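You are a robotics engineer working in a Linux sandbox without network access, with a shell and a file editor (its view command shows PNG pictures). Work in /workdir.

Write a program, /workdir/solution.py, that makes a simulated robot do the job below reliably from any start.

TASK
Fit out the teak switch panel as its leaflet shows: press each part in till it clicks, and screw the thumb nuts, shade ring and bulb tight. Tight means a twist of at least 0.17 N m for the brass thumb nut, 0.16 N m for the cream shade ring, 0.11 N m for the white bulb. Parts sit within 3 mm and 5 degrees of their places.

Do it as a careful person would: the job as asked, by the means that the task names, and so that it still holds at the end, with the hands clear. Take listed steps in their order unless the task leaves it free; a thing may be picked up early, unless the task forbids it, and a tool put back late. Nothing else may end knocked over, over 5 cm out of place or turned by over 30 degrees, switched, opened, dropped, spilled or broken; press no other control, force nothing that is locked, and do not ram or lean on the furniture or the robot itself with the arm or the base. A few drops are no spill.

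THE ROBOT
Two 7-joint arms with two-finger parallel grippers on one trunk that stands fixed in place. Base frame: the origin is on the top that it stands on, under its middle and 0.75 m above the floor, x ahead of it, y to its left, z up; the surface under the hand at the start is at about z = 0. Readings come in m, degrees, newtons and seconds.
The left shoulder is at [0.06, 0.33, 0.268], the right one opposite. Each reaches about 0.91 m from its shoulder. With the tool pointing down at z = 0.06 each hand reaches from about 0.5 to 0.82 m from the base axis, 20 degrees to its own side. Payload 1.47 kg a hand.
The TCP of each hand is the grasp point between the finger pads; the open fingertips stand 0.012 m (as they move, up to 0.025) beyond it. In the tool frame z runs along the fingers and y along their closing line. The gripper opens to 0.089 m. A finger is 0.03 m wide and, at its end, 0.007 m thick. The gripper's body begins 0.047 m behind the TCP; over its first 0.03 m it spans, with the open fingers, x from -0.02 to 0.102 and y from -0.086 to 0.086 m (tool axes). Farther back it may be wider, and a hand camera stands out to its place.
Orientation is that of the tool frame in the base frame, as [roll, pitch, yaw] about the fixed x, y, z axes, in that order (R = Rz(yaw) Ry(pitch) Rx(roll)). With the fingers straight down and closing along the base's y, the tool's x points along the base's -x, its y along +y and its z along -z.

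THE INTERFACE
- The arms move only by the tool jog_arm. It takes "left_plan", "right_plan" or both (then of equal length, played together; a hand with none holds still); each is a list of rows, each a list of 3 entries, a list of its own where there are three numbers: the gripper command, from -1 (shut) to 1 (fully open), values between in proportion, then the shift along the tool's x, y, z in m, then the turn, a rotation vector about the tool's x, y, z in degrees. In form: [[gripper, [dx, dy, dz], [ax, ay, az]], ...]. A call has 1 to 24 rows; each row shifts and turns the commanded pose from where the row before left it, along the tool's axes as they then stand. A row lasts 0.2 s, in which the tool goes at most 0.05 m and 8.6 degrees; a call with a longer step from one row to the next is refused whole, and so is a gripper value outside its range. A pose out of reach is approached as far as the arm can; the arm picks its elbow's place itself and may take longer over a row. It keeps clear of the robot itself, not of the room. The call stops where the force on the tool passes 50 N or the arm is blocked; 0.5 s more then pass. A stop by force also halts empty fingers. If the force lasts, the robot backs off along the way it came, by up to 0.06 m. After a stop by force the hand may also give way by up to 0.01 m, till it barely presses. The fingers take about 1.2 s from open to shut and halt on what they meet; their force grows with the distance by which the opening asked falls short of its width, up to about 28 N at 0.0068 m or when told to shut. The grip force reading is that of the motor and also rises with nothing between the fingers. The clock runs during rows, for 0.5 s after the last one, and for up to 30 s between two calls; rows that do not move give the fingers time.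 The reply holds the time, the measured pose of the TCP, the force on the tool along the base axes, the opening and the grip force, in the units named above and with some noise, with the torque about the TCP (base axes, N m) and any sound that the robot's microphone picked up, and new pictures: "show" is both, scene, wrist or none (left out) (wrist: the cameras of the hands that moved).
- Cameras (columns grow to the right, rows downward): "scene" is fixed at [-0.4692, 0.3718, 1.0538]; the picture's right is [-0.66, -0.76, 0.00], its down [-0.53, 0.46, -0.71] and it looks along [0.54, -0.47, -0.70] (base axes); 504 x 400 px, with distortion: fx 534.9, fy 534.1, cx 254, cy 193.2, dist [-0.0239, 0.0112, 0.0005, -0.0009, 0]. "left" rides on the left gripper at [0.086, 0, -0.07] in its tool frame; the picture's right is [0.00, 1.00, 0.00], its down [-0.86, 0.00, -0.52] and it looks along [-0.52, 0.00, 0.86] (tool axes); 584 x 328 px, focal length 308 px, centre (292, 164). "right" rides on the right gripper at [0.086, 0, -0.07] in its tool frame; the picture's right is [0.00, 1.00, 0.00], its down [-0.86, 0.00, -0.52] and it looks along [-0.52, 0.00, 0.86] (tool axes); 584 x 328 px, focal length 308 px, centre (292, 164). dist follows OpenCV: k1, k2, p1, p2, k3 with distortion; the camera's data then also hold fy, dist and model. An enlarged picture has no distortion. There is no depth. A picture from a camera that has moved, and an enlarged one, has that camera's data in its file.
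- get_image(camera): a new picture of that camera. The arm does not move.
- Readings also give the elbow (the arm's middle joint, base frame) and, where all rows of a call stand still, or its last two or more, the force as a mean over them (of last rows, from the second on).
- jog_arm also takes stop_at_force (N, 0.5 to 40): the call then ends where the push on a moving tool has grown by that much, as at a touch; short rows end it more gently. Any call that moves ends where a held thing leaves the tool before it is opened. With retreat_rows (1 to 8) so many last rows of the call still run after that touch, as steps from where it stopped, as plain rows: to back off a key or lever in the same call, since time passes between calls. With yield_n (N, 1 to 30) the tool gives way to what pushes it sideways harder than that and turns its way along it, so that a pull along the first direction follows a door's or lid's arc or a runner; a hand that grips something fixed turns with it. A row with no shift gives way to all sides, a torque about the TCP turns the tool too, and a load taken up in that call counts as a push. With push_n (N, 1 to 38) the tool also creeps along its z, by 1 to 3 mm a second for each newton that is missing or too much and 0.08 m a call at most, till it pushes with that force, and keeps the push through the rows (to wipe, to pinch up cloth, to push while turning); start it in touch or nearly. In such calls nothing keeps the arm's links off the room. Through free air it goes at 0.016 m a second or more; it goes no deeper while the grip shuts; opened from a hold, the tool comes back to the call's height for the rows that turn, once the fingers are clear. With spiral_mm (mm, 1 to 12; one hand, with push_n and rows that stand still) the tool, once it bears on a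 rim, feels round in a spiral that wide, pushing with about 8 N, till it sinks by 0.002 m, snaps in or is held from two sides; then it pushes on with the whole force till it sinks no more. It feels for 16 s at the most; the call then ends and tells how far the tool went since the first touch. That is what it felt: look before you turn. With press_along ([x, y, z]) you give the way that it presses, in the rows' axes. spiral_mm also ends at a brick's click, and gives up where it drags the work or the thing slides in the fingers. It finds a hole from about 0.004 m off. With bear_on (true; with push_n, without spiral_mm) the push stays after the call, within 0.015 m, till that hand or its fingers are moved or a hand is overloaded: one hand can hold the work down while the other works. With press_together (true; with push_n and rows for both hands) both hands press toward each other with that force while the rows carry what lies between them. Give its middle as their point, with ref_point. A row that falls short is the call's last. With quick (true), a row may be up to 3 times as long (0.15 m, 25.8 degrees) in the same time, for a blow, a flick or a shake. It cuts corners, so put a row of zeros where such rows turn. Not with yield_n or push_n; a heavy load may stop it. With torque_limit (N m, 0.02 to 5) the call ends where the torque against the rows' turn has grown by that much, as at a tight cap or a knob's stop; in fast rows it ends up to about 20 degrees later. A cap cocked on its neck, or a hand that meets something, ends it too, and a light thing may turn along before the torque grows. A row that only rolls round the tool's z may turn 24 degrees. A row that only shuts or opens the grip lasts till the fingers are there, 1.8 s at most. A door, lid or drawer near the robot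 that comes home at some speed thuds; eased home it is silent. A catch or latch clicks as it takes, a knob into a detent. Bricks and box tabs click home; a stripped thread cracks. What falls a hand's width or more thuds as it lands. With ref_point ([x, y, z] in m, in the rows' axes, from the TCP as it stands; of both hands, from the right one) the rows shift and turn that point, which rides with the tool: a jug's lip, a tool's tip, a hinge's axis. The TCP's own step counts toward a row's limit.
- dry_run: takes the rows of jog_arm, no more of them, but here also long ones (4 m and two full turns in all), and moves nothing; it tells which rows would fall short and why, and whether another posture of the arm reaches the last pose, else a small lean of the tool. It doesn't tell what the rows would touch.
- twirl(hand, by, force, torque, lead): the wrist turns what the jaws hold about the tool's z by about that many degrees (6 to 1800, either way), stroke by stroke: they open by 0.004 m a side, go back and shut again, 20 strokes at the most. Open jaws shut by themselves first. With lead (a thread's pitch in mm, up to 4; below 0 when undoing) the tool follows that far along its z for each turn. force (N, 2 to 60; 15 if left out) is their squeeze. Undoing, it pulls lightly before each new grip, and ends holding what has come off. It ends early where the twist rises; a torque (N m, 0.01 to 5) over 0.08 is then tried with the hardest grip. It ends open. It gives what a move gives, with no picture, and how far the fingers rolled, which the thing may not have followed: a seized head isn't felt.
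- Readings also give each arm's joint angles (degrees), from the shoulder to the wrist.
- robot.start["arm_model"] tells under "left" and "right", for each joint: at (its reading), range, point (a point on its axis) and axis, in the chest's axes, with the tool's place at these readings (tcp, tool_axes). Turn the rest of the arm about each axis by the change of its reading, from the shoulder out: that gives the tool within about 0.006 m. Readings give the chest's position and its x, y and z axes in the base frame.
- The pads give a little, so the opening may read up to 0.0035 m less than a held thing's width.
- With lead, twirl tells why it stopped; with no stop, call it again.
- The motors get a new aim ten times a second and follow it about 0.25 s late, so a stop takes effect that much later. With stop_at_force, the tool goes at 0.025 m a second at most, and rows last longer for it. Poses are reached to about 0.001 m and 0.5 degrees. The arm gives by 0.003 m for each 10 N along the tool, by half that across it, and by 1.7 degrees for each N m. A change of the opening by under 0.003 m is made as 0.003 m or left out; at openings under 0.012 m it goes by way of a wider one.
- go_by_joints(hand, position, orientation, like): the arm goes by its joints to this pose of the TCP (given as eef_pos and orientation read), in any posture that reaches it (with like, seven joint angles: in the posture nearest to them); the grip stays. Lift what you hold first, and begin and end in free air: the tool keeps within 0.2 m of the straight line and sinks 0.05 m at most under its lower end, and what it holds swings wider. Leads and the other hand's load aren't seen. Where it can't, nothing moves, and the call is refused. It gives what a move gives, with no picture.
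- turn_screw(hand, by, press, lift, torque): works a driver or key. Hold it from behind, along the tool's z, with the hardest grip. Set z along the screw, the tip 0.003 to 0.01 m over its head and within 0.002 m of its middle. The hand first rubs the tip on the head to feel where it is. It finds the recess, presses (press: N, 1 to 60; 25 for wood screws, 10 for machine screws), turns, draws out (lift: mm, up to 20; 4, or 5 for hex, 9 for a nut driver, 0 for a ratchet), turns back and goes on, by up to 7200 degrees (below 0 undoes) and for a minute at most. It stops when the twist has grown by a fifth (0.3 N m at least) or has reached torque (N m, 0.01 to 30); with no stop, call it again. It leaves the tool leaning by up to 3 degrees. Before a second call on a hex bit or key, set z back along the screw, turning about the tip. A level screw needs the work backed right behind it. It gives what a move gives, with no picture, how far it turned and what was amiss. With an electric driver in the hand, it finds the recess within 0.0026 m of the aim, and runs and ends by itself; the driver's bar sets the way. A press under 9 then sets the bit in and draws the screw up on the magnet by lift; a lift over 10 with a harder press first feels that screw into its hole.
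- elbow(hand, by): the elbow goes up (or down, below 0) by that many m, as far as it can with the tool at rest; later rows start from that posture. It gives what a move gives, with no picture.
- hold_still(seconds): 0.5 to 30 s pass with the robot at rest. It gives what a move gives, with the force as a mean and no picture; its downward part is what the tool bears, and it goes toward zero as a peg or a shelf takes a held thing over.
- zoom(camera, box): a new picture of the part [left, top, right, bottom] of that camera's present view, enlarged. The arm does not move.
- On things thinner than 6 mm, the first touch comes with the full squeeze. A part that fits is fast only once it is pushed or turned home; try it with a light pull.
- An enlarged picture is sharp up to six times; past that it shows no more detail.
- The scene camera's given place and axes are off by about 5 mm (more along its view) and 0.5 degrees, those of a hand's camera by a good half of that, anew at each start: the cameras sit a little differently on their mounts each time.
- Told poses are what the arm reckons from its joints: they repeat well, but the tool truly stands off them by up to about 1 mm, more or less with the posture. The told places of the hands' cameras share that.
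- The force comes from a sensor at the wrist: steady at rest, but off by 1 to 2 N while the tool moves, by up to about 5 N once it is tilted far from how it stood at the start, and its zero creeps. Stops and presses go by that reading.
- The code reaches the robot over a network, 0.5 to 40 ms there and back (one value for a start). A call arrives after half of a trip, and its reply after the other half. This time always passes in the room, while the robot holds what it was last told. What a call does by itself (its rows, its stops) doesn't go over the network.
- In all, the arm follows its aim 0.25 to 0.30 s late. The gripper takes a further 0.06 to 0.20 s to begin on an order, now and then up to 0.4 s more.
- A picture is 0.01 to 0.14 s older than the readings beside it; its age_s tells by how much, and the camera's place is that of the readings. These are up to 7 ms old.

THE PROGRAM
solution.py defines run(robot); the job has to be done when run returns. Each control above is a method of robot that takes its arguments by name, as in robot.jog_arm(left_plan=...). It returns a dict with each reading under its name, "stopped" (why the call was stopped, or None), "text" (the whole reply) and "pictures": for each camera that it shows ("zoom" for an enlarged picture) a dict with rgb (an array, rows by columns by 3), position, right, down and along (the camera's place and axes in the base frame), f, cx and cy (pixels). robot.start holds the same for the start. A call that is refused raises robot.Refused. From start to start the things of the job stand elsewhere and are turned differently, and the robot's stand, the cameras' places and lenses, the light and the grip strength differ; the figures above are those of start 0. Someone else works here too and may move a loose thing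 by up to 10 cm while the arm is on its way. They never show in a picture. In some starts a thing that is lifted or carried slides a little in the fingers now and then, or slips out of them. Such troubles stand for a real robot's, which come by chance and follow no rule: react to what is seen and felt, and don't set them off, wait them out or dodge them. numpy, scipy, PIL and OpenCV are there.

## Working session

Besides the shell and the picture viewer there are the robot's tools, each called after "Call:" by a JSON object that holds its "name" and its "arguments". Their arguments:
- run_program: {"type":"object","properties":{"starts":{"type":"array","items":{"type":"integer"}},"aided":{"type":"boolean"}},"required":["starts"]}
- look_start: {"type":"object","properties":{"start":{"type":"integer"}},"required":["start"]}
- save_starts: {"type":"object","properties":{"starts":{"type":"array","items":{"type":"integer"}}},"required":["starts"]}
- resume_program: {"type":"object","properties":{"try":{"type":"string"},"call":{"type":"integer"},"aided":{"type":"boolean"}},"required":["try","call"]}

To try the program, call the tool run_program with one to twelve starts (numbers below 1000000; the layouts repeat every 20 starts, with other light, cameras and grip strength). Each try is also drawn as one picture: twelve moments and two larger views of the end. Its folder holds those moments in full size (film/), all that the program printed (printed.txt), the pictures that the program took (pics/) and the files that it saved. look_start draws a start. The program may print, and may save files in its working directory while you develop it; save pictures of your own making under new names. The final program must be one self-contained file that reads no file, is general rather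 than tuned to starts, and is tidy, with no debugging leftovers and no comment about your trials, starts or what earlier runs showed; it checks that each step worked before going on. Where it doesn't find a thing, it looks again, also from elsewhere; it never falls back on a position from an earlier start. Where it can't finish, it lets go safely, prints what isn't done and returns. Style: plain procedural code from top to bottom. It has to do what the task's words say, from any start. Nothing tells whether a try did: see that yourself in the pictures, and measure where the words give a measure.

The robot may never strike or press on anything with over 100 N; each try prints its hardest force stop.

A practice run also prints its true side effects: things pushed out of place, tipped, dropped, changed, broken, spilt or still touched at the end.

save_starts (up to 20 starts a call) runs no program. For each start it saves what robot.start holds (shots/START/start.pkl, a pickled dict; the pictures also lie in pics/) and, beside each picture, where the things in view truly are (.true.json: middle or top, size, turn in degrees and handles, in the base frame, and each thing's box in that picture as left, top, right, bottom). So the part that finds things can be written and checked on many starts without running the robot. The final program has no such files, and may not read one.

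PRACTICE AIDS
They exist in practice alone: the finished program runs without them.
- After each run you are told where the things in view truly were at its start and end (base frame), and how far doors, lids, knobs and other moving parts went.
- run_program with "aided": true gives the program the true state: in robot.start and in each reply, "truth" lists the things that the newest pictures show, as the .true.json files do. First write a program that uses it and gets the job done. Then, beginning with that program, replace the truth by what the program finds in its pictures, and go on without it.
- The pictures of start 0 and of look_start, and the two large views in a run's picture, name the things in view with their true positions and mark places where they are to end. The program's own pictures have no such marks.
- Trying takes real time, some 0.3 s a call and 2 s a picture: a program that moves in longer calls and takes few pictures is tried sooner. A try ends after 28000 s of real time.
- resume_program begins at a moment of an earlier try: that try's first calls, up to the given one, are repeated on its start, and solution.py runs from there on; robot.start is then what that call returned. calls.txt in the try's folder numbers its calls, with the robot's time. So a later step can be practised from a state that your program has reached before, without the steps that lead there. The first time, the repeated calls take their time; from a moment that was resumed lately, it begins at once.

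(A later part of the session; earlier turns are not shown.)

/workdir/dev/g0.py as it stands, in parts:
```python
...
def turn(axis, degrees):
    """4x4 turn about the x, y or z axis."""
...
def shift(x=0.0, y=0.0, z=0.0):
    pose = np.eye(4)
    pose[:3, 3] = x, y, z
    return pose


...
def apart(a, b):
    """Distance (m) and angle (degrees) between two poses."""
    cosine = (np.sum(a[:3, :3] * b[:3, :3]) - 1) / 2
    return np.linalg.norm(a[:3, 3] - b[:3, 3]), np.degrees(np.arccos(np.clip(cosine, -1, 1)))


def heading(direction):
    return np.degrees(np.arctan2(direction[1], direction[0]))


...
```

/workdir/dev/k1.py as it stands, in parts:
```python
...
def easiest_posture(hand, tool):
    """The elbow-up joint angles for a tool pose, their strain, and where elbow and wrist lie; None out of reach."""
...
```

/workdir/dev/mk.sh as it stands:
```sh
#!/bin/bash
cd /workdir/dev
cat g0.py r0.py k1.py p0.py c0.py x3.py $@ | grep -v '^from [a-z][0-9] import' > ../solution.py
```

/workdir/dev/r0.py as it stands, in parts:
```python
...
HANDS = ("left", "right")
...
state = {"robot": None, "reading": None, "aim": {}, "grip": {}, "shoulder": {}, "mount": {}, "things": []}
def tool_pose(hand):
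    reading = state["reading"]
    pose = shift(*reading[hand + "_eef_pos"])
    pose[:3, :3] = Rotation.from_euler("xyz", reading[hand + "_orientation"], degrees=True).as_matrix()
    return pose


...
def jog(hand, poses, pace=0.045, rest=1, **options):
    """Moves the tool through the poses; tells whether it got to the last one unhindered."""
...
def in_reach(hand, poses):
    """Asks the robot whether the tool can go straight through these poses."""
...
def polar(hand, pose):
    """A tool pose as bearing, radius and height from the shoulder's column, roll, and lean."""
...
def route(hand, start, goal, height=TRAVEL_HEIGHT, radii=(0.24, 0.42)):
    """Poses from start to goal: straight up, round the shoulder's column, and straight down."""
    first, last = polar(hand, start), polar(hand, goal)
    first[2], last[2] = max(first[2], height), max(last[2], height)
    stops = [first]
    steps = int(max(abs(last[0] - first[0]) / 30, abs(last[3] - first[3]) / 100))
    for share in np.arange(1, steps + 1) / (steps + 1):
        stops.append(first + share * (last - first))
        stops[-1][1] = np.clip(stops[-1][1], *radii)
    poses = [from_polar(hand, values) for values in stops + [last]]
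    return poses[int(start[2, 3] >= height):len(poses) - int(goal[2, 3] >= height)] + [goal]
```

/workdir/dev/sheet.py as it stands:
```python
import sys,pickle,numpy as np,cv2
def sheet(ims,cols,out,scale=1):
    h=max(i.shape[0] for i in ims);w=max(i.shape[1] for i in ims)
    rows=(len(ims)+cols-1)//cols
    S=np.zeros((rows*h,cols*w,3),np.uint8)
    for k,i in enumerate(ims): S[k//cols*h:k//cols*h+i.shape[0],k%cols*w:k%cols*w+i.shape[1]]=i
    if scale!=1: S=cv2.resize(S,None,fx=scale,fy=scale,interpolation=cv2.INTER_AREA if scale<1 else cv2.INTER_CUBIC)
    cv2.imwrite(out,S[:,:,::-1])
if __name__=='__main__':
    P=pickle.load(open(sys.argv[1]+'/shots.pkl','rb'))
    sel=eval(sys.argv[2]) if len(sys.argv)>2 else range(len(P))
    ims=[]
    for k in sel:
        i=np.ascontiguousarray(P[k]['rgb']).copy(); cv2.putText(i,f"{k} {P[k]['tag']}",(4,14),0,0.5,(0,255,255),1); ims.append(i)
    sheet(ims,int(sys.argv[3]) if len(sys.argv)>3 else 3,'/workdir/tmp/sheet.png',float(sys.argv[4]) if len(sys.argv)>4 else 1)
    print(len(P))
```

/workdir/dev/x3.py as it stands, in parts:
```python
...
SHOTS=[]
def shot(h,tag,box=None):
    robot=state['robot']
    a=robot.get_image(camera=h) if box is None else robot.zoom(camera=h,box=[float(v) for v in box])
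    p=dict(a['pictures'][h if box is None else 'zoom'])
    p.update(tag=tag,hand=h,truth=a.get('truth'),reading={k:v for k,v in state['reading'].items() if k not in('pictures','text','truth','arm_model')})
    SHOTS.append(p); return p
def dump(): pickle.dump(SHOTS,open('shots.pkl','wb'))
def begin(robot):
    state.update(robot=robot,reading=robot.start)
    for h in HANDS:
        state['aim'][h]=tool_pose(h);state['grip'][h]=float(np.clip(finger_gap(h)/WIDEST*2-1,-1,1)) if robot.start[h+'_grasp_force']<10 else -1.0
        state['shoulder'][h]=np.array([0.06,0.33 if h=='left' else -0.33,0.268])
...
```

View /workdir/tmp/leaf2.png

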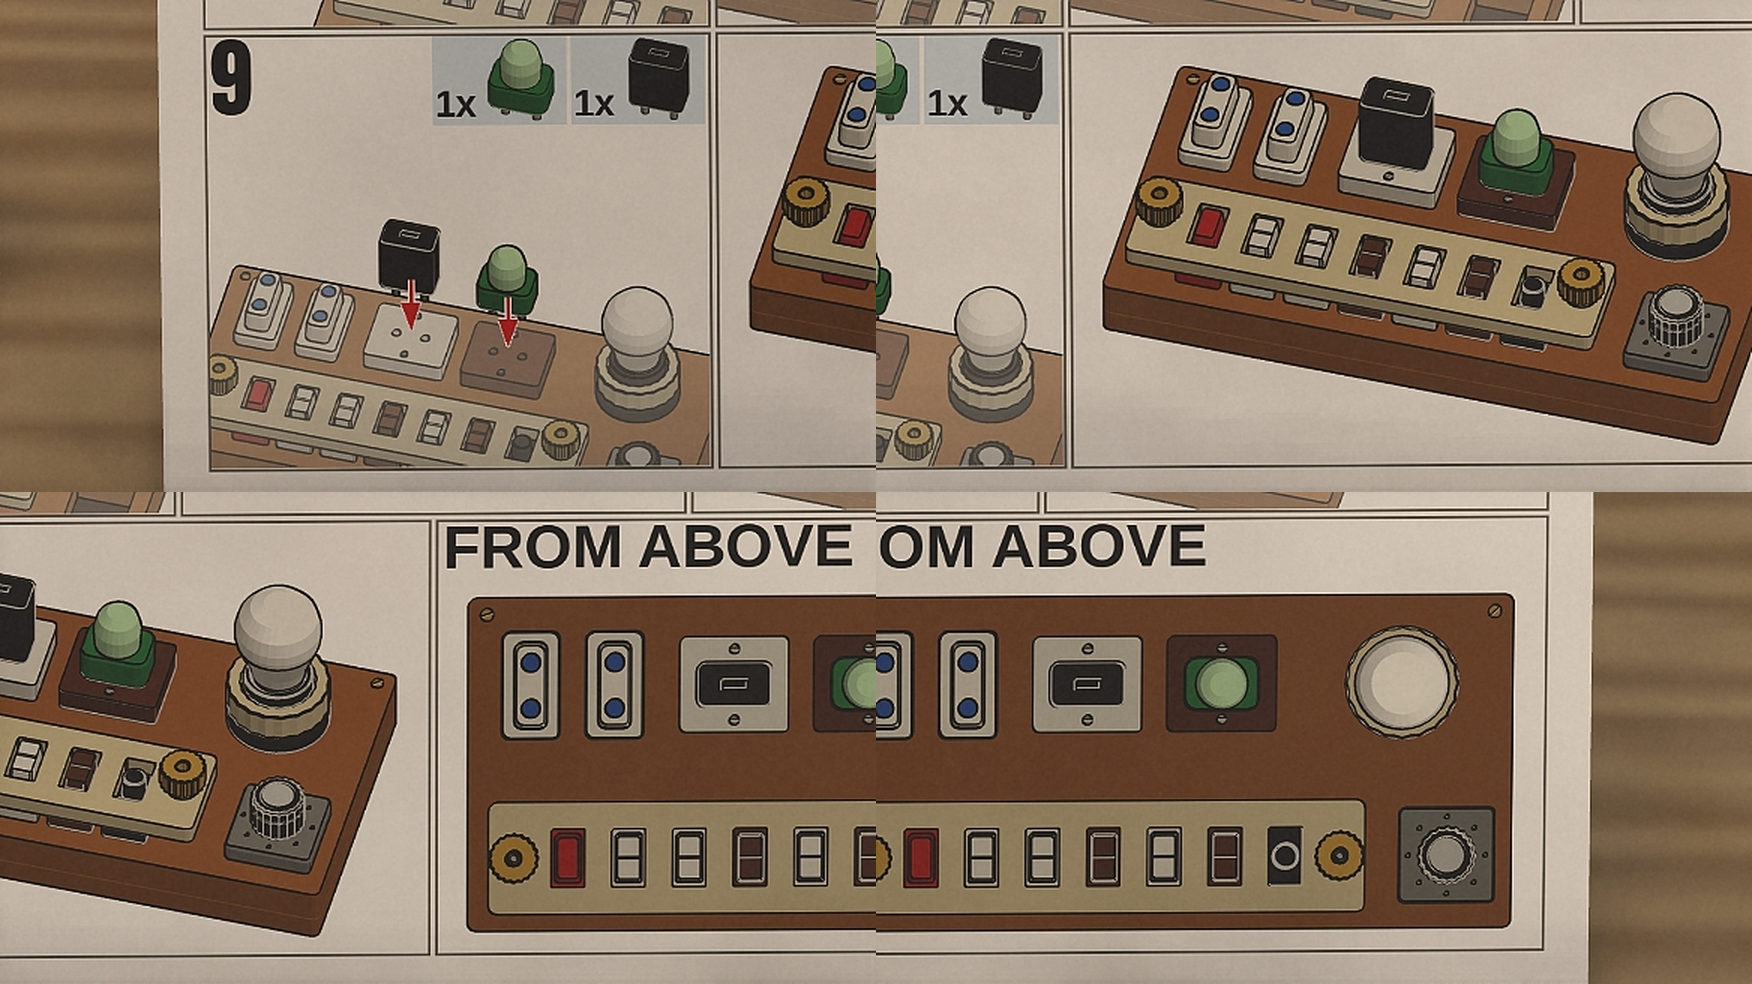

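```bash
cd /workdir/dev; cat > /tmp/a.py <<'E'
import pickle,sys
sys.path.insert(0,'/workdir/dev')
from c0 import *
np.set_printoptions(precision=3,suppress=True,linewidth=160)
for s in range(20):
    S=pickle.load(open(f'/workdir/shots/{s}/start.pkl','rb'))
    print(s,np.array(S['left_eef_pos']),np.round(S['left_orientation']),np.array(S['right_eef_pos']),np.round(S['right_orientation']),np.array(S['chest position']))
for h in HANDS: state['shoulder'][h]=np.array([0.06,0.33 if h=='left' else -0.33,0.268])
def down(x,y,z,cam,tilt=0): return shift(x,y,z)@turn('z',cam)@turn('y',tilt)@turn('x',180)
M=np.eye(4); M[:3,3]=.0862,0,-.07; M[:3,:3]=np.array([[0,1,0],[-.856,0,-.517],[-.517,0,.856]]).T
for h,ys in(('right',(-.8,-.55,-.3,-.05)),('left',(-.05,.2,.45))):
  for y in ys:
    for cam in (90,-90,0):
        T=down(0,0,0,cam,-31); C=T@M
        T=shift(*(np.array([.31,y,.40])-C[:3,3]))@T
        p=easiest_posture(h,T)
        print(h,y,cam,C[:3,2],T[:3,3],p and (np.round(p['joints']),round(p['strain'],2)))
E
python3 /tmp/a.py
```

```text
0 [ 0.388 -0.05   0.32 ] [180.   0. 180.] [ 0.187 -0.71   0.357] [-180.    0. -180.] [ 0.    -0.     0.268]
1 [0.335 0.202 0.347] [180.   0. 180.] [ 0.448 -0.115  0.264] [ 180.    0. -180.] [0.    0.    0.268]
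2 [ 0.39  -0.043  0.305] [-180.    0. -180.] [ 0.372 -0.463  0.324] [180.   0. 180.] [-0.     0.     0.268]
3 [ 0.463 -0.009  0.256] [-180.    0. -180.] [ 0.069 -0.731  0.356] [-180.    0. -180.] [-0.    -0.     0.268]
4 [0.348 0.178 0.343] [-180.   -0.  180.] [ 0.55  -0.33   0.216] [-180.    0.  180.] [-0.     0.     0.268]
5 [ 0.46  -0.049  0.226] [ 180.    0. -180.] [ 0.329 -0.511  0.285] [-180.    0. -180.] [0.    0.    0.268]
6 [ 0.388 -0.054  0.308] [180.   0. 180.] [ 0.55  -0.33   0.308] [180.   0. 180.] [0.    0.    0.268]
7 [ 0.385 -0.073  0.342] [-180.    0. -180.] [ 0.357 -0.541  0.356] [-180.    0. -180.] [0.    0.    0.268]
8 [0.394 0.243 0.273] [-180.    0. -180.] [ 0.527 -0.075  0.344] [-180.    0. -180.] [-0.     0.     0.268]
9 [ 0.457 -0.069  0.226] [-180.    0.  180.] [ 0.55  -0.33   0.226] [180.   0. 180.] [0.    0.    0.268]
10 [ 0.461 -0.041  0.255] [ 180.    0. -180.] [ 0.376 -0.484  0.356] [180.   0. 180.] [-0.    -0.     0.268]
11 [ 0.39  -0.033  0.318] [-180.    0.  180.] [ 0.549 -0.331  0.318] [180.  -0. 180.] [ 0.    -0.     0.268]
12 [0.388 0.052 0.295] [-180.    0.  180.] [ 0.421 -0.357  0.317] [-180.    0. -180.] [-0.     0.     0.268]
13 [ 0.462 -0.035  0.226] [-180.    0. -180.] [ 0.412 -0.48   0.31 ] [ 180.    0. -180.] [ 0.    -0.     0.268]
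14 [0.389 0.044 0.293] [-180.    0. -180.] [ 0.248 -0.683  0.293] [ 180.    0. -180.] [-0.    -0.     0.268]
15 [ 0.457 -0.076  0.266] [-180.    0. -180.] [ 0.378 -0.52   0.356] [ 180.    0. -180.] [ 0.    -0.     0.268]
16 [ 0.388 -0.051  0.3  ] [ 180.    0. -180.] [ 0.434 -0.33   0.301] [-180.    0.  180.] [-0.     0.     0.268]
17 [ 0.463 -0.019  0.28 ] [ 180.    0. -180.] [ 0.069 -0.73   0.249] [-180.    0.  180.] [ 0.    -0.     0.268]
18 [ 0.389 -0.044  0.302] [-180.    0. -180.] [ 0.198 -0.706  0.291] [-180.    0. -180.] [-0.     0.     0.268]
19 [ 0.391 -0.033  0.275] [-180.    0. -180.] [ 0.364 -0.527  0.339] [-180.    0.  180.] [-0.    -0.     0.268]
right -0.8 90 [ 0.    -0.002 -1.   ] [ 0.31  -0.838  0.296] None
right -0.8 -90 [-0.     0.002 -1.   ] [ 0.31  -0.762  0.296] (array([-62., -13.,   7., 130., -25.,  40.,  51.]), np.float64(0.09))
right -0.8 0 [-0.002 -0.    -1.   ] [ 0.272 -0.8    0.296] (array([  54., -106.,  -44.,  106.,  -80.,  109.,  -21.]), np.float64(1.79))
right -0.55 90 [ 0.    -0.002 -1.   ] [ 0.31  -0.588  0.296] (array([ -20.,   -3.,  -37.,  109.,   15.,  100., -147.]), np.float64(0.89))
right -0.55 -90 [-0.     0.002 -1.   ] [ 0.31  -0.512  0.296] (array([-21., -45.,   4., 150., -28.,  68.,  81.]), np.float64(0.1))
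right -0.55 0 [-0.002 -0.    -1.   ] [ 0.272 -0.55   0.296] (array([-55., -50.,  -7., 153.,  24.,  63., -69.]), np.float64(0.09))
right -0.3 90 [ 0.    -0.002 -1.   ] [ 0.31  -0.338  0.296] (array([ -19.,  -39.,   -7.,  142.,   24.,   90., -117.]), np.float64(0.15))
right -0.3 -90 [-0.     0.002 -1.   ] [ 0.31  -0.262  0.296] (array([ 34., -31.,   3., 136., -23.,  94., 129.]), np.float64(0.18))
right -0.3 0 [-0.002 -0.    -1.   ] [ 0.272 -0.3    0.296] (array([ 14., -90.,   1., 168.,  -7.,  73.,  15.]), np.float64(0.11))
right -0.05 90 [ 0.    -0.002 -1.   ] [ 0.31  -0.088  0.296] (array([ 38., -41.,  -8., 148.,  25.,  57., -69.]), np.float64(0.09))
right -0.05 -90 [-0.     0.002 -1.   ] [ 0.31  -0.012  0.296] (array([ 74.,   8., -14.,  97., -13., 103., 150.]), np.float64(0.46))
right -0.05 0 [-0.002 -0.    -1.   ] [ 0.272 -0.05   0.296] (array([ 61., -37.,   7., 145., -28.,  61.,  78.]), np.float64(0.11))
left -0.05 90 [ 0.    -0.002 -1.   ] [ 0.31  -0.088  0.296] (array([ 69.,  28.,  -4.,  68., -12., 112., 153.]), np.float64(0.52))
left -0.05 -90 [-0.     0.002 -1.   ] [ 0.31  -0.012  0.296] (array([ 49., -27.,  -3., 140.,  28.,  47., -60.]), np.float64(0.09))
left -0.05 0 [-0.002 -0.    -1.   ] [ 0.272 -0.05   0.296] (array([ 65., -16.,   8., 129., -31.,  62.,  87.]), np.float64(0.14))
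left 0.2 90 [ 0.    -0.002 -1.   ] [0.31  0.162 0.296] (array([ 46., -17.,   4., 124., -19.,  97., 141.]), np.float64(0.28))
left 0.2 -90 [-0.     0.002 -1.   ] [0.31  0.238 0.296] (array([ -1., -46.,  -4., 148.,  28.,  81., -99.]), np.float64(0.12))
left 0.2 0 [-0.002 -0.    -1.   ] [0.272 0.2   0.296] (array([ 41., -72.,   7., 163., -16.,  68.,  48.]), np.float64(0.07))
left 0.45 90 [ 0.    -0.002 -1.   ] [0.31  0.412 0.296] (array([ -0., -46.,   7., 148., -26.,  82.,  99.]), np.float64(0.12))
left 0.45 -90 [-0.     0.002 -1.   ] [0.31  0.488 0.296] (array([ -49.,  -18.,    0.,  125.,   20.,   97., -141.]), np.float64(0.27))
left 0.45 0 [-0.002 -0.    -1.   ] [0.272 0.45  0.296] (array([-43., -74.,  -5., 163.,  18.,  69., -48.]), np.float64(0.07))
```

```bash
cd /workdir/dev; cat t2.py meas.py; cat ../tmp/truth.py; ls ../runs/017_start0; head -c 1500 ../runs/017_start0/calls.txt
```

```text
from meas import *
p=pickle.load(open('/workdir/tmp/PB.pkl','rb'))
for k in ('H','htop','hh','th','uh'): p[k]+=1.28
sh=board(p)
T0=shift(0.275,-0.35,0)@turn('z',-90)
def calib(P,T0):
    rel=[]
    for q in P:
        v=make_view(q,told_camera(q)); oth=[(FING,tool_of(q))]
        pose,s,n=fit_shape(sh,T0,v,[5,5,5,.3,.3,.3],oth,reaches=(6,5,4,3,2,2,1,1))
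        pose,s,n=fit_shape(sh,pose,v,[5,5,5,1,1,1],oth,reaches=(2,1,1,1))
        print(q['tag'],round(s,2),n)
        if s>0.6: rel.append((v['camera'],inverse(v['camera'])@pose))
    def res(x):
        B=T0@shift(x[6],x[7],x[9])@turn('z',x[8])
        return np.concatenate([pose_step(inverse(B)@c@step_pose(x[:6])@m)*np.repeat([1000,57.3*3],3) for c,m in rel])
    r=least_squares(res,np.zeros(10),x_scale=[.001]*8+[.1,.001])
    print(r.x*np.r_[np.repeat([1000,57.3],3),1000,1000,1,1000]);print(r.fun.reshape(-1,6)/np.repeat([1,3],3))
    return step_pose(r.x[:6])
P=pickle.load(open('/workdir/runs/005_start0/shots.pkl','rb'))
P2=pickle.load(open('/workdir/runs/006_start0/shots.pkl','rb'))
fix=calib([q for q in P if q['tag'].startswith('board ')],T0)
pickle.dump(fix,open('/workdir/tmp/fix0.pkl','wb'))
for q in P[:12:3]: print(pose_step(inverse(tool_of(q))@told_camera(q)@fix)*np.repeat([1000,57.3],3))
import pickle,sys
from m0 import *
from scipy.spatial import cKDTree
from sheet import sheet
np.set_printoptions(precision=3,suppress=True,linewidth=160)
def overlay(view,items,others=(),scale=1,color=(0,255,0)):
    im=cv2.resize(np.ascontiguousarray(view['rgb']),None,fx=scale,fy=scale,interpolation=cv2.INTER_CUBIC)
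    for sh,pose in items:
        pts,d=seen_edges(sh,pose,view,others,spacing=3/scale)
        for u,v in (pixels_of(view,carried(pose,pts))+0.5)*scale-0.5: im[int(round(v)),int(round(u))]=color
    return im
def tool_of(p):
    r=p['reading'];h=p['hand'];T=shift(*r[h+'_eef_pos']);T[:3,:3]=Rotation.from_euler('xyz',r[h+'_orientation'],degrees=True).as_matrix();return T
def finger_blocks(gap=88.7):
    b=[]
    for s in (1,-1):
        b.append(np.array([[x,s*y,z] for x in(-17,17) for y,z in[(gap/2-1,14),(gap/2+9,14),(gap/2-1,-50),(gap/2+20,-50)]])*MM)
    sh=make_shape(b);sh['halo']=0.001;return sh
FING=finger_blocks()
def measure(build,p,free,obs,rounds=(3,2,1.5,1,1),pose_free=None,verbose=True):
    """obs: list of dict(view,pose,others,group). each view gets own small camera shift; each group own planar pose"""
    p=dict(p)
    for reach in rounds:
        sh=build(p)
        for o in obs:
            o['pose'],o['share'],n=fit_shape(sh,o['pose'],o['view'],o['spread'],o['others'],reaches=(reach*1.5,reach,reach))
        shs=[]
        for k in free:
            q=dict(p);q[k]+=0.1;shs.append(build(q))
        A=[];b=[];W=[];nf=len(free)
        for i,o in enumerate(obs):
            v,pose=o['view'],o['pose']
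            pts,d=seen_edges(sh,pose,v,o['others'],3.0)
            if len(pts)<5: continue
            px,ac=edge_pixels(v,pose,pts,d); off,cl=nearest_edges(v,px,ac,reach)
            J=np.zeros((len(pts),nf+6*len(obs)))
            for j,s2 in enumerate(shs):
                p2,d2=seen_edges(s2,pose,v,(),0.7); x2,a2=edge_pixels(v,pose,p2,d2)
                dist,ii=cKDTree(np.c_[p2*1000,np.abs(d2)*2]).query(np.c_[pts*1000,np.abs(d)*2])
                J[:,j]=np.where(dist<0.8,np.sum((x2[ii]-px)*a2[ii],1)*np.sign(np.sum(a2[ii]*ac,1))/0.1,0)
            lim=v['f']/np.linalg.norm(v['camera'][:3,3]-pose[:3,3])*MM*2
            J[np.abs(J)>lim]=0
            c=shift(*carried(pose,sh['middle']))
            for j in range(6):
                e=np.zeros(6);e[j]=1e-3*o['spread'][j]*(MM if j<3 else np.pi/180)
                J[:,nf+6*i+j]=np.sum((pixels_of(v,carried(c@step_pose(e)@inverse(c)@pose,pts))-px)*ac,1)/1e-3
            A.append(J);b.append(off);W.append(cl)
        A=np.vstack(A);b=np.concatenate(b);W=np.concatenate(W);x=np.zeros(A.shape[1])
        for _ in range(4):
            w=W/(1+((b-A@x)/(0.7*reach))**2)**2
            x=np.linalg.solve(A.T@(A*w[:,None])+np.diag([3.0]*nf+[3.0]*(6*len(obs))),A.T@(w*b))
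        for j,k in enumerate(free): p[k]+=x[j]
        if verbose: print('reach',reach,'rms',np.sqrt(np.sum(w*b*b)/w.sum()).round(2),'share',np.round([o['share'] for o in obs],2))
    print({k:round(float(v),2) for k,v in p.items()})
    return p
import json,glob,collections
def things(s):
    out={}
    for c in ['scene','left','right']:
        for t in json.load(open(f'/workdir/shots/{s}/pics/000_{c}.true.json'))['things']:
            out[(t['name'],tuple(t['centre']))]=t
    return list(out.values())
if __name__=='__main__':
    import pickle
    by=collections.defaultdict(list)
    for s in range(20):
        T=things(s)
        st=pickle.load(open(f'/workdir/shots/{s}/start.pkl','rb'))
        print(s,len(T),st['left_eef_pos'],st['right_eef_pos'],st['arm_model']['left']['point'][0],st['arm_model']['right']['point'][0],st['chest position'])
        for t in T: by[t['name']].append((s,t))
    for n,l in by.items():
        print(n,len(l),l[0][1]['size'],set(k for s,t in l for k in t))
        print('   ',[(s,t['centre'][0],t['centre'][1],t['yaw'],t['tilt']) for s,t in l][:22])
calls.txt
film
film.png
pics
printed.txt
shots.pkl
solution.py
1 2.1 s dry_run
2 7.4 s jog_arm
3 10.4 s jog_arm
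4 10.4 s dry_run
5 10.4 s dry_run
6 15.9 s jog_arm
7 17.1 s jog_arm
8 17.1 s get_image
9 18.0 s jog_arm
10 20.0 s jog_arm
11 21.8 s jog_arm
12 21.8 s dry_run
13 25.4 s jog_arm
14 26.7 s jog_arm
15 26.7 s get_image
16 28.3 s jog_arm
17 30.1 s jog_arm
18 32.0 s jog_arm
19 33.2 s jog_arm
20 33.2 s get_image
21 35.5 s dry_run
22 40.8 s jog_arm
23 41.9 s jog_arm
24 42.0 s dry_run
25 42.1 s dry_run
26 42.2 s dry_run
27 42.2 s dry_run
28 47.3 s jog_arm
29 47.3 s get_image
30 48.2 s jog_arm
31 50.2 s jog_arm
32 52.0 s jog_arm
33 52.1 s dry_run
34 55.2 s jog_arm
35 56.5 s jog_arm
36 56.5 s get_image
37 58.0 s jog_arm
38 59.8 s jog_arm
39 61.7 s jog_arm
40 62.9 s jog_arm
41 62.9 s get_image
42 64.4 s dry_run
43 64.5 s dry_run
44 67.0 s jog_arm
45 67.0 s get_image
46 68.2 s jog_arm
47 70.5 s jog_arm
48 72.4 s jog_arm
49 72.4 s dry_run
50 75.5 s jog_arm
51 76.9 s jog_arm
52 76.9 s get_image
53 78.2 s jog_arm
54 81.8 s jog_arm
55 83.2 s jog_arm
56 84.3 s jog_arm
57 84.3 s get_image
58 87.3 s dry_run
59 87.3 s dry_run
60 89.9 s jog_arm
61 89.9 s get_image
62 91.0 s jog_arm
63 92.9 s jog_arm
64 95.2 s jog_arm
65 95.2 s dry_run
66 100.5 s jog_arm
67 102.4 s jog_arm
68 104.1 s jog_arm
69 104.1 s get_image
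70 105.8 s jog_arm
71 107.5 s jog_arm
72 109.5 s jog_arm
73 110.6 s jog_arm
74 110.6 s get_image
75 113.3 s dry_run
76 113.3 s dry_run
77 117.1 s jog_arm
78 117.1 s get_image
79 118.0 s jog_arm
80 120.0 s jog_arm
81 121.8 s jog_arm
82 121.8 s 
```

```bash
cd /workdir/dev; python3 - <<'E'
import re
s=open('r0.py').read()
s=s.replace('''    first, last = polar(hand, start), polar(hand, goal)
''','''    first, last = polar(hand, start), polar(hand, goal)
    if abs(first[3]) > 150 and start is state["aim"][hand]:
        wound = state["reading"][hand + "_joint angles"][6] * (1 if hand == "left" else -1)
        first[3] += 360 * np.round((wound - first[3]) / 360)
''')
open('r0.py','w').write(s)
E
cat > e13.py <<'E'
import traceback
NOM=np.eye(4); NOM[:3,3]=.0862,0,-.07; NOM[:3,:3]=Rotation.from_matrix(np.array([[0,1,0],[-.856,0,-.517],[-.517,0,.856]]).T).as_matrix()
def cam_at(x,y,z,cam,tilt=-31):
    T=down(0,0,0,cam,tilt); return shift(*(np.array([x,y,z])-(T@NOM)[:3,3]))@T
def aimed(p,d,cam,tilt):
    T=down(0,0,0,cam,tilt); C=T@NOM; return shift(*(np.array(p)-C[:3,2]*d-C[:3,3]))@T
FULL=[0,0,584,328]
def go(h,g):
    p=route(h,state['aim'][h],g,height=0.25)
    if not in_reach(h,p): print('NO ROUTE'); return False
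    if not jog(h,p,rest=2): print('SHORT',apart(g,tool_pose(h)))
    return True
def run(robot):
    begin(robot)
    go('right',cam_at(.31,-.84,.40,-90))
    for y in (0.04,0.27,0.50):
        if go('left',cam_at(.31,y,.40,-90)): shot('left',f'survey {y}',FULL)
    go('left',down(0.16,0.68,0.28,90))
    for y in (-.84,-.62,-.40,-.17):
        if go('right',cam_at(.31,y,.40,-90)): shot('right',f'survey {y}',FULL)
    b=[t for s in SHOTS for t in s['truth'] if 'teak' in t['name']][0]['centre']
    h='right' if b[1]<-0.1 else 'left'
    if h=='left': go('right',down(0.16,-0.68,0.28,-90))
    br=heading(np.array(b[:2])-state['shoulder'][h][:2])
    for cam,tilt in ((br-80,-10),(br,0),(br+80,-10)):
        if go(h,aimed(b,0.27,cam,tilt)): shot(h,f'board',FULL)
    br=heading(np.array([.56,b[1]])-state['shoulder'][h][:2])
    if go(h,aimed([.55,b[1],.12],0.33,br-110*np.sign(br+1e-3)*-1,0)): shot(h,'leaflet',FULL)
    dump()
E
./mk.sh e13.py
```

```text
(no output)
```

Call:
{"name": "run_program", "arguments": {"starts": [4,8,15,1], "aided": true}}

```text
start 4: the program ran to its end; ended at 54 s after 41 calls; force stops 0; side effects: none; picture: runs/018_start4/film.png
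truly, at the start (base frame, m): teak board middle [0.269, -0.022, 0.034], turned -92.0 degrees; cream cover strip middle [0.44, -0.02, 0.005], turned -92.0 degrees; white switch module middle [0.534, 0.204, 0.022], turned 76.0 degrees; brown switch module middle [0.262, 0.212, 0.022], turned 105.0 degrees; white switch module middle [0.188, 0.185, 0.022], turned -67.0 degrees; brown switch module middle [0.176, 0.33, 0.022], turned 171.0 degrees; black bell push module middle [0.338, 0.303, 0.022], turned -75.0 degrees; brass thumb nut middle [0.395, 0.16, 0.009], turned -43.0 degrees; brass thumb nut middle [0.418, 0.235, 0.009], turned -38.0 degrees; porcelain fuse carrier middle [0.167, 0.413, 0.022], turned -121.0 degrees; porcelain fuse carrier middle [0.244, 0.281, 0.022], turned 30.0 degrees; white socket module middle [0.29, -0.451, 0.015], turned -140.0 degrees; brown socket module middle [0.23, -0.307, 0.015], turned -38.0 degrees; black charger middle [0.071, -0.223, 0.011], turned -156.0 degrees; green night light middle [0.46, -0.214, 0.013], turned -28.0 degrees; grey regulator module middle [0.338, -0.261, 0.021], turned 138.0 degrees
truly, at the end (base frame, m): teak board middle [0.269, -0.022, 0.034], turned -92.0 degrees; cream cover strip middle [0.44, -0.02, 0.005], turned -92.0 degrees; white switch module middle [0.534, 0.204, 0.022], turned 76.0 degrees; brown switch module middle [0.262, 0.212, 0.022], turned 105.0 degrees; white switch module middle [0.188, 0.185, 0.022], turned -67.0 degrees; brown switch module middle [0.176, 0.33, 0.022], turned 171.0 degrees; black bell push module middle [0.338, 0.303, 0.022], turned -75.0 degrees; brass thumb nut middle [0.395, 0.16, 0.009], turned -43.0 degrees; brass thumb nut middle [0.418, 0.235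, 0.009], turned -38.0 degrees; porcelain fuse carrier middle [0.167, 0.413, 0.022], turned -121.0 degrees; porcelain fuse carrier middle [0.244, 0.281, 0.022], turned 30.0 degrees; white socket module middle [0.29, -0.451, 0.015], turned -140.0 degrees; brown socket module middle [0.23, -0.307, 0.015], turned -38.0 degrees; green night light middle [0.46, -0.214, 0.013], turned -28.0 degrees; grey regulator module middle [0.338, -0.261, 0.021], turned 138.0 degrees; cream shade ring middle [0.349, -0.35, 0.008], turned -27.0 degrees
  t5 jog r 368.5 -625.4 282.0 | 160.5 -10.1 -6.3 F -0.9 -1.2 -0.4 T 0.11 -0.12 0.06 g 0.0888 0.1 q -156 41 130 134 -51 67 4   
  t8 jog r 309.2 -802.5 296.0 | 179.8 -31.0 -89.7 F -1.1 -0.8 -1.1 T 0.01 -0.14 0.08 g 0.0888 0.1 q -156 26 109 120 -57 56 68   
  t12 jog l 309.9 77.4 295.6 | -180.0 -31.0 -89.9 F -0.6 -1.5 -1.6 T 0.07 -0.13 0.04 g 0.0888 0.1 q 33 -39 -2 147 30 58 -71   
  t14 jog l 309.3 308.0 295.7 | -179.8 -31.0 -90.0 F -0.6 -1.7 -1.5 T 0.09 -0.14 0.05 g 0.0888 0.0 q 18 -50 -29 146 10 81 -93   
  t16 jog l 309.6 538.4 294.8 | -180.0 -31.1 -89.9 F -0.6 -1.5 -1.7 T 0.06 -0.14 0.05 g 0.0888 0.0 q 23 -30 -64 118 -1 94 -122   
  t22 jog l 159.7 679.2 279.7 | -179.9 0.0 90.1 F 0.3 -0.2 0.0 T 0.04 0.05 0.00 g 0.0888 0.0 q -39 -26 -29 130 -13 74 28   
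  t23 jog r 309.3 -802.2 295.9 | 179.8 -31.0 -89.7 F -1.4 -1.1 -1.2 T 0.05 -0.17 0.10 g 0.0888 0.1 q -156 26 109 120 -57 56 68   
  t25 jog r 309.4 -581.7 296.2 | -179.9 -31.1 -90.1 F -0.9 -1.0 -0.7 T 0.09 -0.11 0.07 g 0.0888 0.0 q -152 55 142 143 -62 90 98   
  t27 jog r 309.4 -361.8 295.2 | -179.9 -31.2 -89.9 F -1.0 -0.7 -0.8 T 0.03 -0.13 0.08 g 0.0888 0.1 q -131 45 161 143 -38 100 127   
  t29 jog r 309.8 -131.7 295.2 | 179.9 -31.0 -90.0 F -1.2 -1.4 -1.2 T 0.09 -0.15 0.09 g 0.0888 0.1 q -100 13 155 119 -22 100 149   
  t33 jog r 158.8 -680.2 280.3 | 179.8 0.0 -90.0 F 0.0 -0.1 0.0 T 0.01 0.00 -0.01 g 0.0888 0.0 q -155 77 127 124 -57 112 70   
  t39 jog l 389.9 96.3 256.4 | 177.6 -7.3 -93.1 F -0.2 -0.5 -0.6 T 0.06 -0.04 0.00 g 0.0888 0.1 q 27 -15 4 128 9 66 -66   
  t41 jog l 250.7 -38.2 201.9 | 179.9 -10.0 -139.2 F 0.1 -0.5 -0.5 T 0.07 0.01 -0.02 g 0.0888 0.1 q 42 -10 15 132 15 57 -90   
  t45 jog l 296.2 -68.0 194.8 | 180.0 0.0 -59.5 F 0.0 0.0 0.1 T 0.00 0.01 0.01 g 0.0888 0.2 q 36 1 24 122 -0 58 0   
  t49 jog l 292.3 -13.0 201.9 | 179.8 -10.0 20.8 F 0.3 0.4 0.3 T -0.06 0.05 0.01 g 0.0888 0.0 q 28 -12 32 133 -4 55 82   
  t54 jog l 481.5 -69.4 332.7 | 180.0 -0.1 -145.2 F 0.3 0.0 -0.1 T 0.00 0.04 0.00 g 0.0888 0.1 q 34 23 13 71 -5 87 -99

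start 8: the program ran to its end; ended at 56 s after 42 calls; force stops 0; side effects: none; picture: runs/018_start8/film.png
truly, at the start (base frame, m): teak board middle [0.285, -0.097, 0.034], turned -91.0 degrees; cream cover strip middle [0.425, -0.07, 0.005], turned -90.0 degrees; red indicator module middle [0.414, 0.21, 0.022], turned -128.0 degrees; white switch module middle [0.237, 0.265, 0.022], turned 158.0 degrees; white switch module middle [0.246, 0.421, 0.022], turned -2.0 degrees; brown switch module middle [0.004, 0.089, 0.022], turned 1.0 degrees; white switch module middle [0.409, 0.315, 0.022], turned -177.0 degrees; brown switch module middle [0.345, 0.354, 0.022], turned 159.0 degrees; brass thumb nut middle [0.511, 0.182, 0.009], turned -16.0 degrees; brass thumb nut middle [0.301, 0.206, 0.009], turned -15.0 degrees; porcelain fuse carrier middle [0.362, 0.116, 0.022], turned -117.0 degrees; porcelain fuse carrier middle [0.207, 0.118, 0.022], turned -151.0 degrees; white socket module middle [0.299, -0.474, 0.015], turned 137.0 degrees; black charger middle [0.192, -0.445, 0.011], turned -60.0 degrees; green night light middle [0.413, -0.161, 0.041], turned 122.0 degrees; grey regulator module middle [0.138, -0.162, 0.021], turned 121.0 degrees
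truly, at the end (base frame, m): teak board middle [0.285, -0.097, 0.034], turned -91.0 degrees; cream cover strip middle [0.425, -0.07, 0.005], turned -90.0 degrees; red indicator module middle [0.414, 0.21, 0.022], turned -128.0 degrees; white switch module middle [0.237, 0.265, 0.022], turned 158.0 degrees; white switch module middle [0.246, 0.421, 0.022], turned -2.0 degrees; brown switch module middle [0.004, 0.089, 0.022], turned 1.0 degrees; white switch module middle [0.409, 0.315, 0.022], turned -177.0 degrees; brown switch module middle [0.345, 0.354, 0.022], turned 159.0 degrees; black bell push module middle [0.183, 0.343, 0.022], turned -7.0 degrees; brass thumb nut middle [0.511, 0.182, 0.009], turned -16.0 degrees; brass thumb nut middle [0.301, 0.206, 0.009], turned -15.0 degrees; porcelain fuse carrier middle [0.362, 0.116, 0.022], turned -117.0 degrees; white socket module middle [0.299, -0.474, 0.015], turned 137.0 degrees; brown socket module middle [0.088, -0.437, 0.015], turned -119.0 degrees; black charger middle [0.192, -0.445, 0.011], turned -60.0 degrees; green night light middle [0.413, -0.161, 0.041], turned 122.0 degrees
  t5 jog r 403.8 -560.8 310.1 | 162.0 -12.3 -3.5 F -0.1 0.1 0.0 T -0.02 0.00 -0.01 g 0.0888 0.0 q -44 -28 13 136 -6 52 -23   
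  t9 jog r 310.2 -803.1 294.7 | -179.9 -30.9 -90.0 F -0.2 -0.6 -0.4 T 0.05 -0.03 0.00 g 0.0888 0.1 q -72 -7 14 123 -23 39 47   
  t12 jog l 309.7 78.0 295.8 | 179.8 -30.9 -90.0 F -0.1 0.1 -0.1 T -0.01 -0.02 0.02 g 0.0888 0.0 q 66 -46 -29 149 3 52 -50   
  t14 jog l 309.6 307.9 295.7 | 179.9 -31.0 -90.0 F 0.0 0.0 0.0 T 0.00 -0.01 0.01 g 0.0888 0.0 q 45 -67 -44 146 -11 82 -70   
  t16 jog l 310.1 537.8 295.3 | -180.0 -31.2 -90.0 F -0.2 0.3 -0.1 T -0.05 -0.05 0.02 g 0.0888 0.1 q 46 -65 -65 116 -25 102 -93   
  t22 jog l 159.5 679.8 280.4 | 179.9 0.1 90.1 F 0.2 0.0 0.1 T 0.00 0.03 0.01 g 0.0888 0.0 q -18 -34 -45 129 -23 77 38   
  t23 jog r 310.2 -802.4 294.0 | -179.9 -30.8 -90.0 F 0.4 -0.1 -0.2 T 0.02 0.05 -0.04 g 0.0888 0.0 q -72 -7 14 124 -23 39 47   
  t25 jog r 310.2 -582.6 294.5 | -179.9 -30.9 -90.0 F 0.2 0.0 -0.2 T 0.00 0.02 -0.03 g 0.0888 0.0 q -60 -43 23 149 -10 52 55   
  t27 jog r 309.7 -362.6 295.0 | -179.9 -30.8 -89.9 F 0.3 -0.2 -0.3 T 0.01 0.01 -0.03 g 0.0888 0.0 q -40 -63 41 147 6 79 74   
  t29 jog r 309.9 -132.3 294.9 | -179.9 -30.9 -89.9 F 0.2 -0.1 -0.3 T -0.01 0.01 -0.02 g 0.0888 0.1 q -42 -59 64 119 20 99 97   
  t34 jog r 159.6 -680.3 278.8 | -179.9 0.0 -89.9 F 0.0 -0.1 -0.2 T 0.03 0.00 0.00 g 0.0888 0.0 q -80 -22 5 130 2 72 14   
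  t39 jog l 394.2 75.4 256.5 | 177.6 -7.4 -95.4 F -0.1 0.1 0.1 T -0.02 -0.02 0.02 g 0.0888 0.2 q 57 -13 -22 125 3 65 -61   
  t42 jog l 266.6 -112.5 202.5 | 179.8 -10.1 -142.1 F 0.1 -0.1 -0.1 T 0.00 0.02 0.00 g 0.0888 0.1 q 69 4 -8 117 12 58 -88   
  t45 jog l 311.1 -144.2 196.2 | 180.0 0.1 -62.2 F -0.1 -0.1 0.1 T 0.03 -0.02 0.01 g 0.0888 0.0 q 75 15 -14 104 4 62 -3   
  t49 jog l 309.7 -89.4 202.5 | 179.9 -10.0 17.8 F 0.0 0.0 0.1 T 0.02 -0.02 0.00 g 0.0888 0.0 q 77 4 -14 118 -11 57 86   
  t55 jog l 477.1 -138.0 332.6 | 179.9 0.1 -150.6 F 0.0 0.0 0.1 T 0.01 -0.01 0.01 g 0.0888 0.1 q 61 38 -26 48 16 96 -109   
  t56 jog l 477.5 -137.7 333.1 | 179.9 0.1 -150.4 F -0.1 0.0 0.0 T 0.00 -0.02 0.00 g 0.0888 0.0 q 61 38 -26 48 16 96 -108

start 15: the program ran to its end; ended at 37 s after 37 calls; force stops 0; side effects: none; picture: runs/018_start15/film.png
truly, at the start (base frame, m): teak board middle [0.281, -0.299, 0.034], turned 89.0 degrees; cream cover strip middle [0.422, -0.278, 0.005], turned -91.0 degrees; red indicator module middle [0.169, -0.01, 0.022], turned -47.0 degrees; white switch module middle [0.104, -0.195, 0.022], turned 81.0 degrees; white switch module middle [0.45, -0.062, 0.022], turned -16.0 degrees; brown switch module middle [0.393, 0.084, 0.022], turned 106.0 degrees; white switch module middle [0.228, 0.125, 0.022], turned -93.0 degrees; brown switch module middle [0.151, -0.256, 0.022], turned 51.0 degrees; black bell push module middle [0.254, 0.035, 0.022], turned -114.0 degrees; brass thumb nut middle [0.228, -0.08, 0.009], turned -119.0 degrees; brass thumb nut middle [0.569, -0.012, 0.009], turned 49.0 degrees; porcelain fuse carrier middle [0.08, -0.066, 0.022], turned -134.0 degrees; porcelain fuse carrier middle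 [0.362, -0.038, 0.022], turned -137.0 degrees; brown socket module middle [0.348, -0.557, 0.015], turned -73.0 degrees; green night light middle [0.437, -0.389, 0.041], turned -78.0 degrees; grey regulator module middle [0.3, -0.747, 0.021], turned -88.0 degrees
truly, at the end (base frame, m): teak board middle [0.281, -0.299, 0.034], turned 89.0 degrees; cream cover strip middle [0.422, -0.278, 0.005], turned -91.0 degrees; red indicator module middle [0.169, -0.01, 0.022], turned -47.0 degrees; white switch module middle [0.104, -0.195, 0.022], turned 81.0 degrees; white switch module middle [0.45, -0.062, 0.022], turned -16.0 degrees; brown switch module middle [0.393, 0.084, 0.022], turned 106.0 degrees; white switch module middle [0.228, 0.125, 0.022], turned -93.0 degrees; brown switch module middle [0.151, -0.256, 0.022], turned 51.0 degrees; black bell push module middle [0.254, 0.035, 0.022], turned -114.0 degrees; brass thumb nut middle [0.228, -0.08, 0.009], turned -119.0 degrees; brass thumb nut middle [0.569, -0.012, 0.009], turned 49.0 degrees; porcelain fuse carrier middle [0.08, -0.066, 0.022], turned -134.0 degrees; porcelain fuse carrier middle [0.362, -0.038, 0.022], turned -137.0 degrees; brown socket module middle [0.348, -0.557, 0.015], turned -73.0 degrees; black charger middle [0.23, -0.54, 0.011], turned 11.0 degrees; green night light middle [0.437, -0.389, 0.041], turned -78.0 degrees
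  t3 jog r 309.0 -802.5 295.5 | -179.9 -31.1 -89.9 F 0.2 0.6 0.1 T -0.07 0.03 -0.01 g 0.0887 0.1 q -60 -7 3 124 -25 39 48   
  t7 jog l 309.9 77.9 295.4 | -179.9 -30.9 -90.0 F 0.2 -0.3 0.2 T 0.06 -0.01 0.01 g 0.0887 0.1 q 29 -39 2 147 32 59 -74   
  t9 jog l 309.3 308.1 295.8 | 179.8 -30.9 -89.8 F -0.1 -0.2 -0.1 T 0.02 -0.04 0.02 g 0.0887 0.1 q 14 -48 -26 146 12 82 -96   
  t11 jog l 309.9 538.2 296.8 | 180.0 -30.9 -89.9 F 0.0 -0.2 0.2 T 0.05 -0.03 0.03 g 0.0887 0.0 q 19 -26 -61 118 2 94 -126   
  t17 jog l 160.3 680.2 281.5 | -179.8 -0.2 90.0 F -0.1 -0.1 0.0 T 0.02 -0.02 0.01 g 0.0887 0.1 q -41 -26 -28 130 -12 73 27   
  t18 jog r 309.3 -802.2 295.6 | -179.8 -31.1 -90.0 F 0.3 0.6 0.1 T -0.08 0.03 -0.01 g 0.0887 0.0 q -60 -7 3 124 -25 39 48   
  t20 jog r 309.7 -581.8 295.7 | -179.8 -31.2 -89.9 F 0.3 0.2 -0.1 T -0.03 0.04 -0.01 g 0.0887 0.0 q -50 -41 16 148 -18 53 61   
  t22 jog r 309.8 -361.8 296.1 | 180.0 -31.2 -90.0 F 0.6 0.5 -0.2 T -0.08 0.07 -0.04 g 0.0887 0.0 q -33 -58 37 146 0 79 80   
  t24 jog r 310.2 -131.9 296.3 | 180.0 -30.8 -90.0 F 0.3 0.1 -0.3 T -0.04 0.03 -0.02 g 0.0887 0.0 q -36 -50 65 119 14 96 105   
  t27 jog r 288.8 -322.8 202.7 | 179.8 -10.1 -72.0 F 0.3 0.2 0.2 T -0.02 0.04 -0.01 g 0.0887 0.0 q -19 -59 26 162 14 71 64   
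  t31 jog r 334.0 -291.6 195.5 | -179.9 -0.1 8.2 F 0.1 0.2 -0.1 T -0.03 0.01 0.01 g 0.0887 0.2 q 2 -38 5 156 4 63 -4   
  t35 jog r 281.8 -274.3 202.5 | 179.9 -10.2 87.9 F 0.0 0.2 0.0 T -0.03 0.00 0.01 g 0.0887 0.1 q 23 -56 -16 163 -4 69 -73   
  t37 jog r 516.5 -221.5 333.4 | 179.8 -0.1 113.5 F -0.1 0.4 0.0 T -0.07 -0.02 -0.01 g 0.0887 0.0 q 36 -2 -22 102 -1 80 -100

start 1: the program ran to its end; ended at 55 s after 41 calls; force stops 0; side effects: none; picture: runs/018_start1/film.png
truly, at the start (base frame, m): teak board middle [0.263, -0.019, 0.034], turned -92.0 degrees; cream cover strip middle [0.411, -0.073, 0.005], turned -81.0 degrees; red indicator module middle [0.177, 0.194, 0.022], turned -161.0 degrees; white switch module middle [0.452, 0.372, 0.022], turned -123.0 degrees; white switch module middle [0.094, -0.012, 0.022], turned 26.0 degrees; brown switch module middle [0.314, 0.236, 0.022], turned 90.0 degrees; white switch module middle [0.293, 0.288, 0.022], turned -94.0 degrees; brown switch module middle [0.427, 0.265, 0.022], turned 94.0 degrees; black bell push module middle [0.179, 0.265, 0.022], turned 110.0 degrees; brass thumb nut middle [0.387, 0.329, 0.009], turned -172.0 degrees; brass thumb nut middle [0.448, 0.19, 0.009], turned 56.0 degrees; porcelain fuse carrier middle [0.267, 0.389, 0.022], turned 140.0 degrees; porcelain fuse carrier middle [0.185, 0.444, 0.022], turned -68.0 degrees; white socket module middle [0.256, -0.399, 0.015], turned 162.0 degrees; brown socket module middle [0.126, -0.103, 0.015], turned 20.0 degrees; black charger middle [0.514, -0.314, 0.011], turned 165.0 degrees
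truly, at the end (base frame, m): teak board middle [0.263, -0.019, 0.034], turned -92.0 degrees; cream cover strip middle [0.411, -0.073, 0.005], turned -81.0 degrees; red indicator module middle [0.177, 0.194, 0.022], turned -161.0 degrees; white switch module middle [0.452, 0.372, 0.022], turned -123.0 degrees; white switch module middle [0.094, -0.012, 0.022], turned 26.0 degrees; brown switch module middle [0.314, 0.236, 0.022], turned 90.0 degrees; white switch module middle [0.293, 0.288, 0.022], turned -94.0 degrees; brown switch module middle [0.427, 0.265, 0.022], turned 94.0 degrees; black bell push module middle [0.179, 0.265, 0.022], turned 110.0 degrees; brass thumb nut middle [0.387, 0.329, 0.009], turned -172.0 degrees; brass thumb nut middle [0.448, 0.19, 0.009], turned 56.0 degrees; porcelain fuse carrier middle [0.267, 0.389, 0.022], turned 140.0 degrees; white socket module middle [0.256, -0.399, 0.015], turned 162.0 degrees; brown socket module middle [0.126, -0.103, 0.015], turned 20.0 degrees; black charger middle [0.514, -0.314, 0.011], turned 165.0 degrees; green night light middle [0.032, -0.115, 0.031], turned 91.0 degrees
  t5 jog r 404.2 -560.0 286.1 | 161.7 -12.3 -3.6 F 0.1 0.1 0.5 T 0.00 0.04 0.00 g 0.0887 0.0 q -18 -27 -9 139 -21 51 -11   
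  t8 jog r 309.9 -802.9 295.4 | -179.9 -30.9 -90.1 F 0.2 0.3 0.6 T 0.02 0.03 -0.01 g 0.0887 0.0 q -43 -7 -14 123 -28 40 50   
  t12 jog l 310.0 77.8 295.9 | 179.7 -31.2 -89.7 F -0.3 0.0 0.4 T 0.03 -0.04 0.02 g 0.0887 0.0 q 39 -39 -7 148 26 56 -68   
  t14 jog l 309.4 308.5 295.3 | -179.9 -30.9 -89.9 F -0.2 0.0 0.3 T 0.03 -0.02 0.01 g 0.0887 0.1 q 23 -52 -32 146 6 81 -90   
  t16 jog l 309.3 538.1 295.3 | -179.9 -31.0 -90.1 F -0.3 -0.3 0.5 T 0.08 -0.04 0.02 g 0.0887 0.0 q 29 -37 -65 118 -6 94 -117   
  t22 jog l 159.0 680.1 279.9 | 179.9 0.0 90.2 F -0.3 0.1 0.1 T 0.00 -0.05 0.00 g 0.0887 0.1 q -37 -26 -31 130 -14 74 29   
  t23 jog r 310.1 -802.7 295.4 | -179.9 -30.9 -90.0 F 0.2 0.2 0.6 T 0.02 0.03 -0.02 g 0.0887 0.2 q -43 -7 -14 123 -28 40 50   
  t25 jog r 309.5 -582.9 295.4 | -179.9 -30.9 -90.0 F 0.2 0.1 0.7 T 0.04 0.03 -0.01 g 0.0887 0.1 q -36 -39 4 148 -28 57 70   
  t27 jog r 309.5 -363.1 295.6 | -179.9 -30.9 -89.9 F 0.2 0.3 0.7 T 0.01 0.02 -0.01 g 0.0887 0.0 q -20 -51 29 147 -9 80 90   
  t29 jog r 309.5 -132.5 295.8 | -179.8 -30.8 -90.0 F 0.0 0.1 0.6 T 0.03 0.01 0.00 g 0.0887 0.1 q -24 -34 62 120 3 94 118   
  t34 jog r 159.6 -681.2 280.2 | -179.8 0.2 -89.9 F -0.1 0.1 0.0 T -0.02 -0.01 0.00 g 0.0887 0.0 q -55 -23 -16 130 -6 72 22   
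  t39 jog l 384.1 95.9 256.7 | 177.3 -7.6 -93.6 F -0.5 0.0 0.0 T 0.00 -0.08 0.00 g 0.0887 0.1 q 31 -16 0 129 9 66 -66   
  t42 jog l 244.5 -35.2 202.2 | 179.8 -10.0 -139.5 F -0.3 0.1 0.4 T 0.01 -0.05 0.00 g 0.0887 0.1 q 47 -11 11 134 14 57 -90   
  t45 jog l 290.4 -64.8 195.6 | 180.0 0.0 -59.6 F -0.3 0.1 0.2 T -0.01 -0.04 0.00 g 0.0887 0.0 q 39 -0 21 123 0 57 0   
  t49 jog l 286.5 -10.4 202.0 | 180.0 -9.8 20.3 F -0.1 0.3 0.0 T -0.05 -0.01 0.00 g 0.0887 0.1 q 34 -12 26 134 -5 55 82   
  t55 jog l 482.2 -66.4 333.2 | -180.0 -0.2 -144.8 F -0.3 0.1 0.1 T 0.00 -0.05 0.00 g 0.0887 0.0 q 36 22 10 71 -4 87 -100
```

```bash
ls /workdir/runs
```

```text
002_start1
003_start0
004_start0
005_start0
006_start0
007_start0
008_start0
009_start0
010_start0
011_start0
012_start0
013_start0
014_start0
015_start0
016_start0
017_start0
018_start1
018_start15
018_start4
018_start8
```

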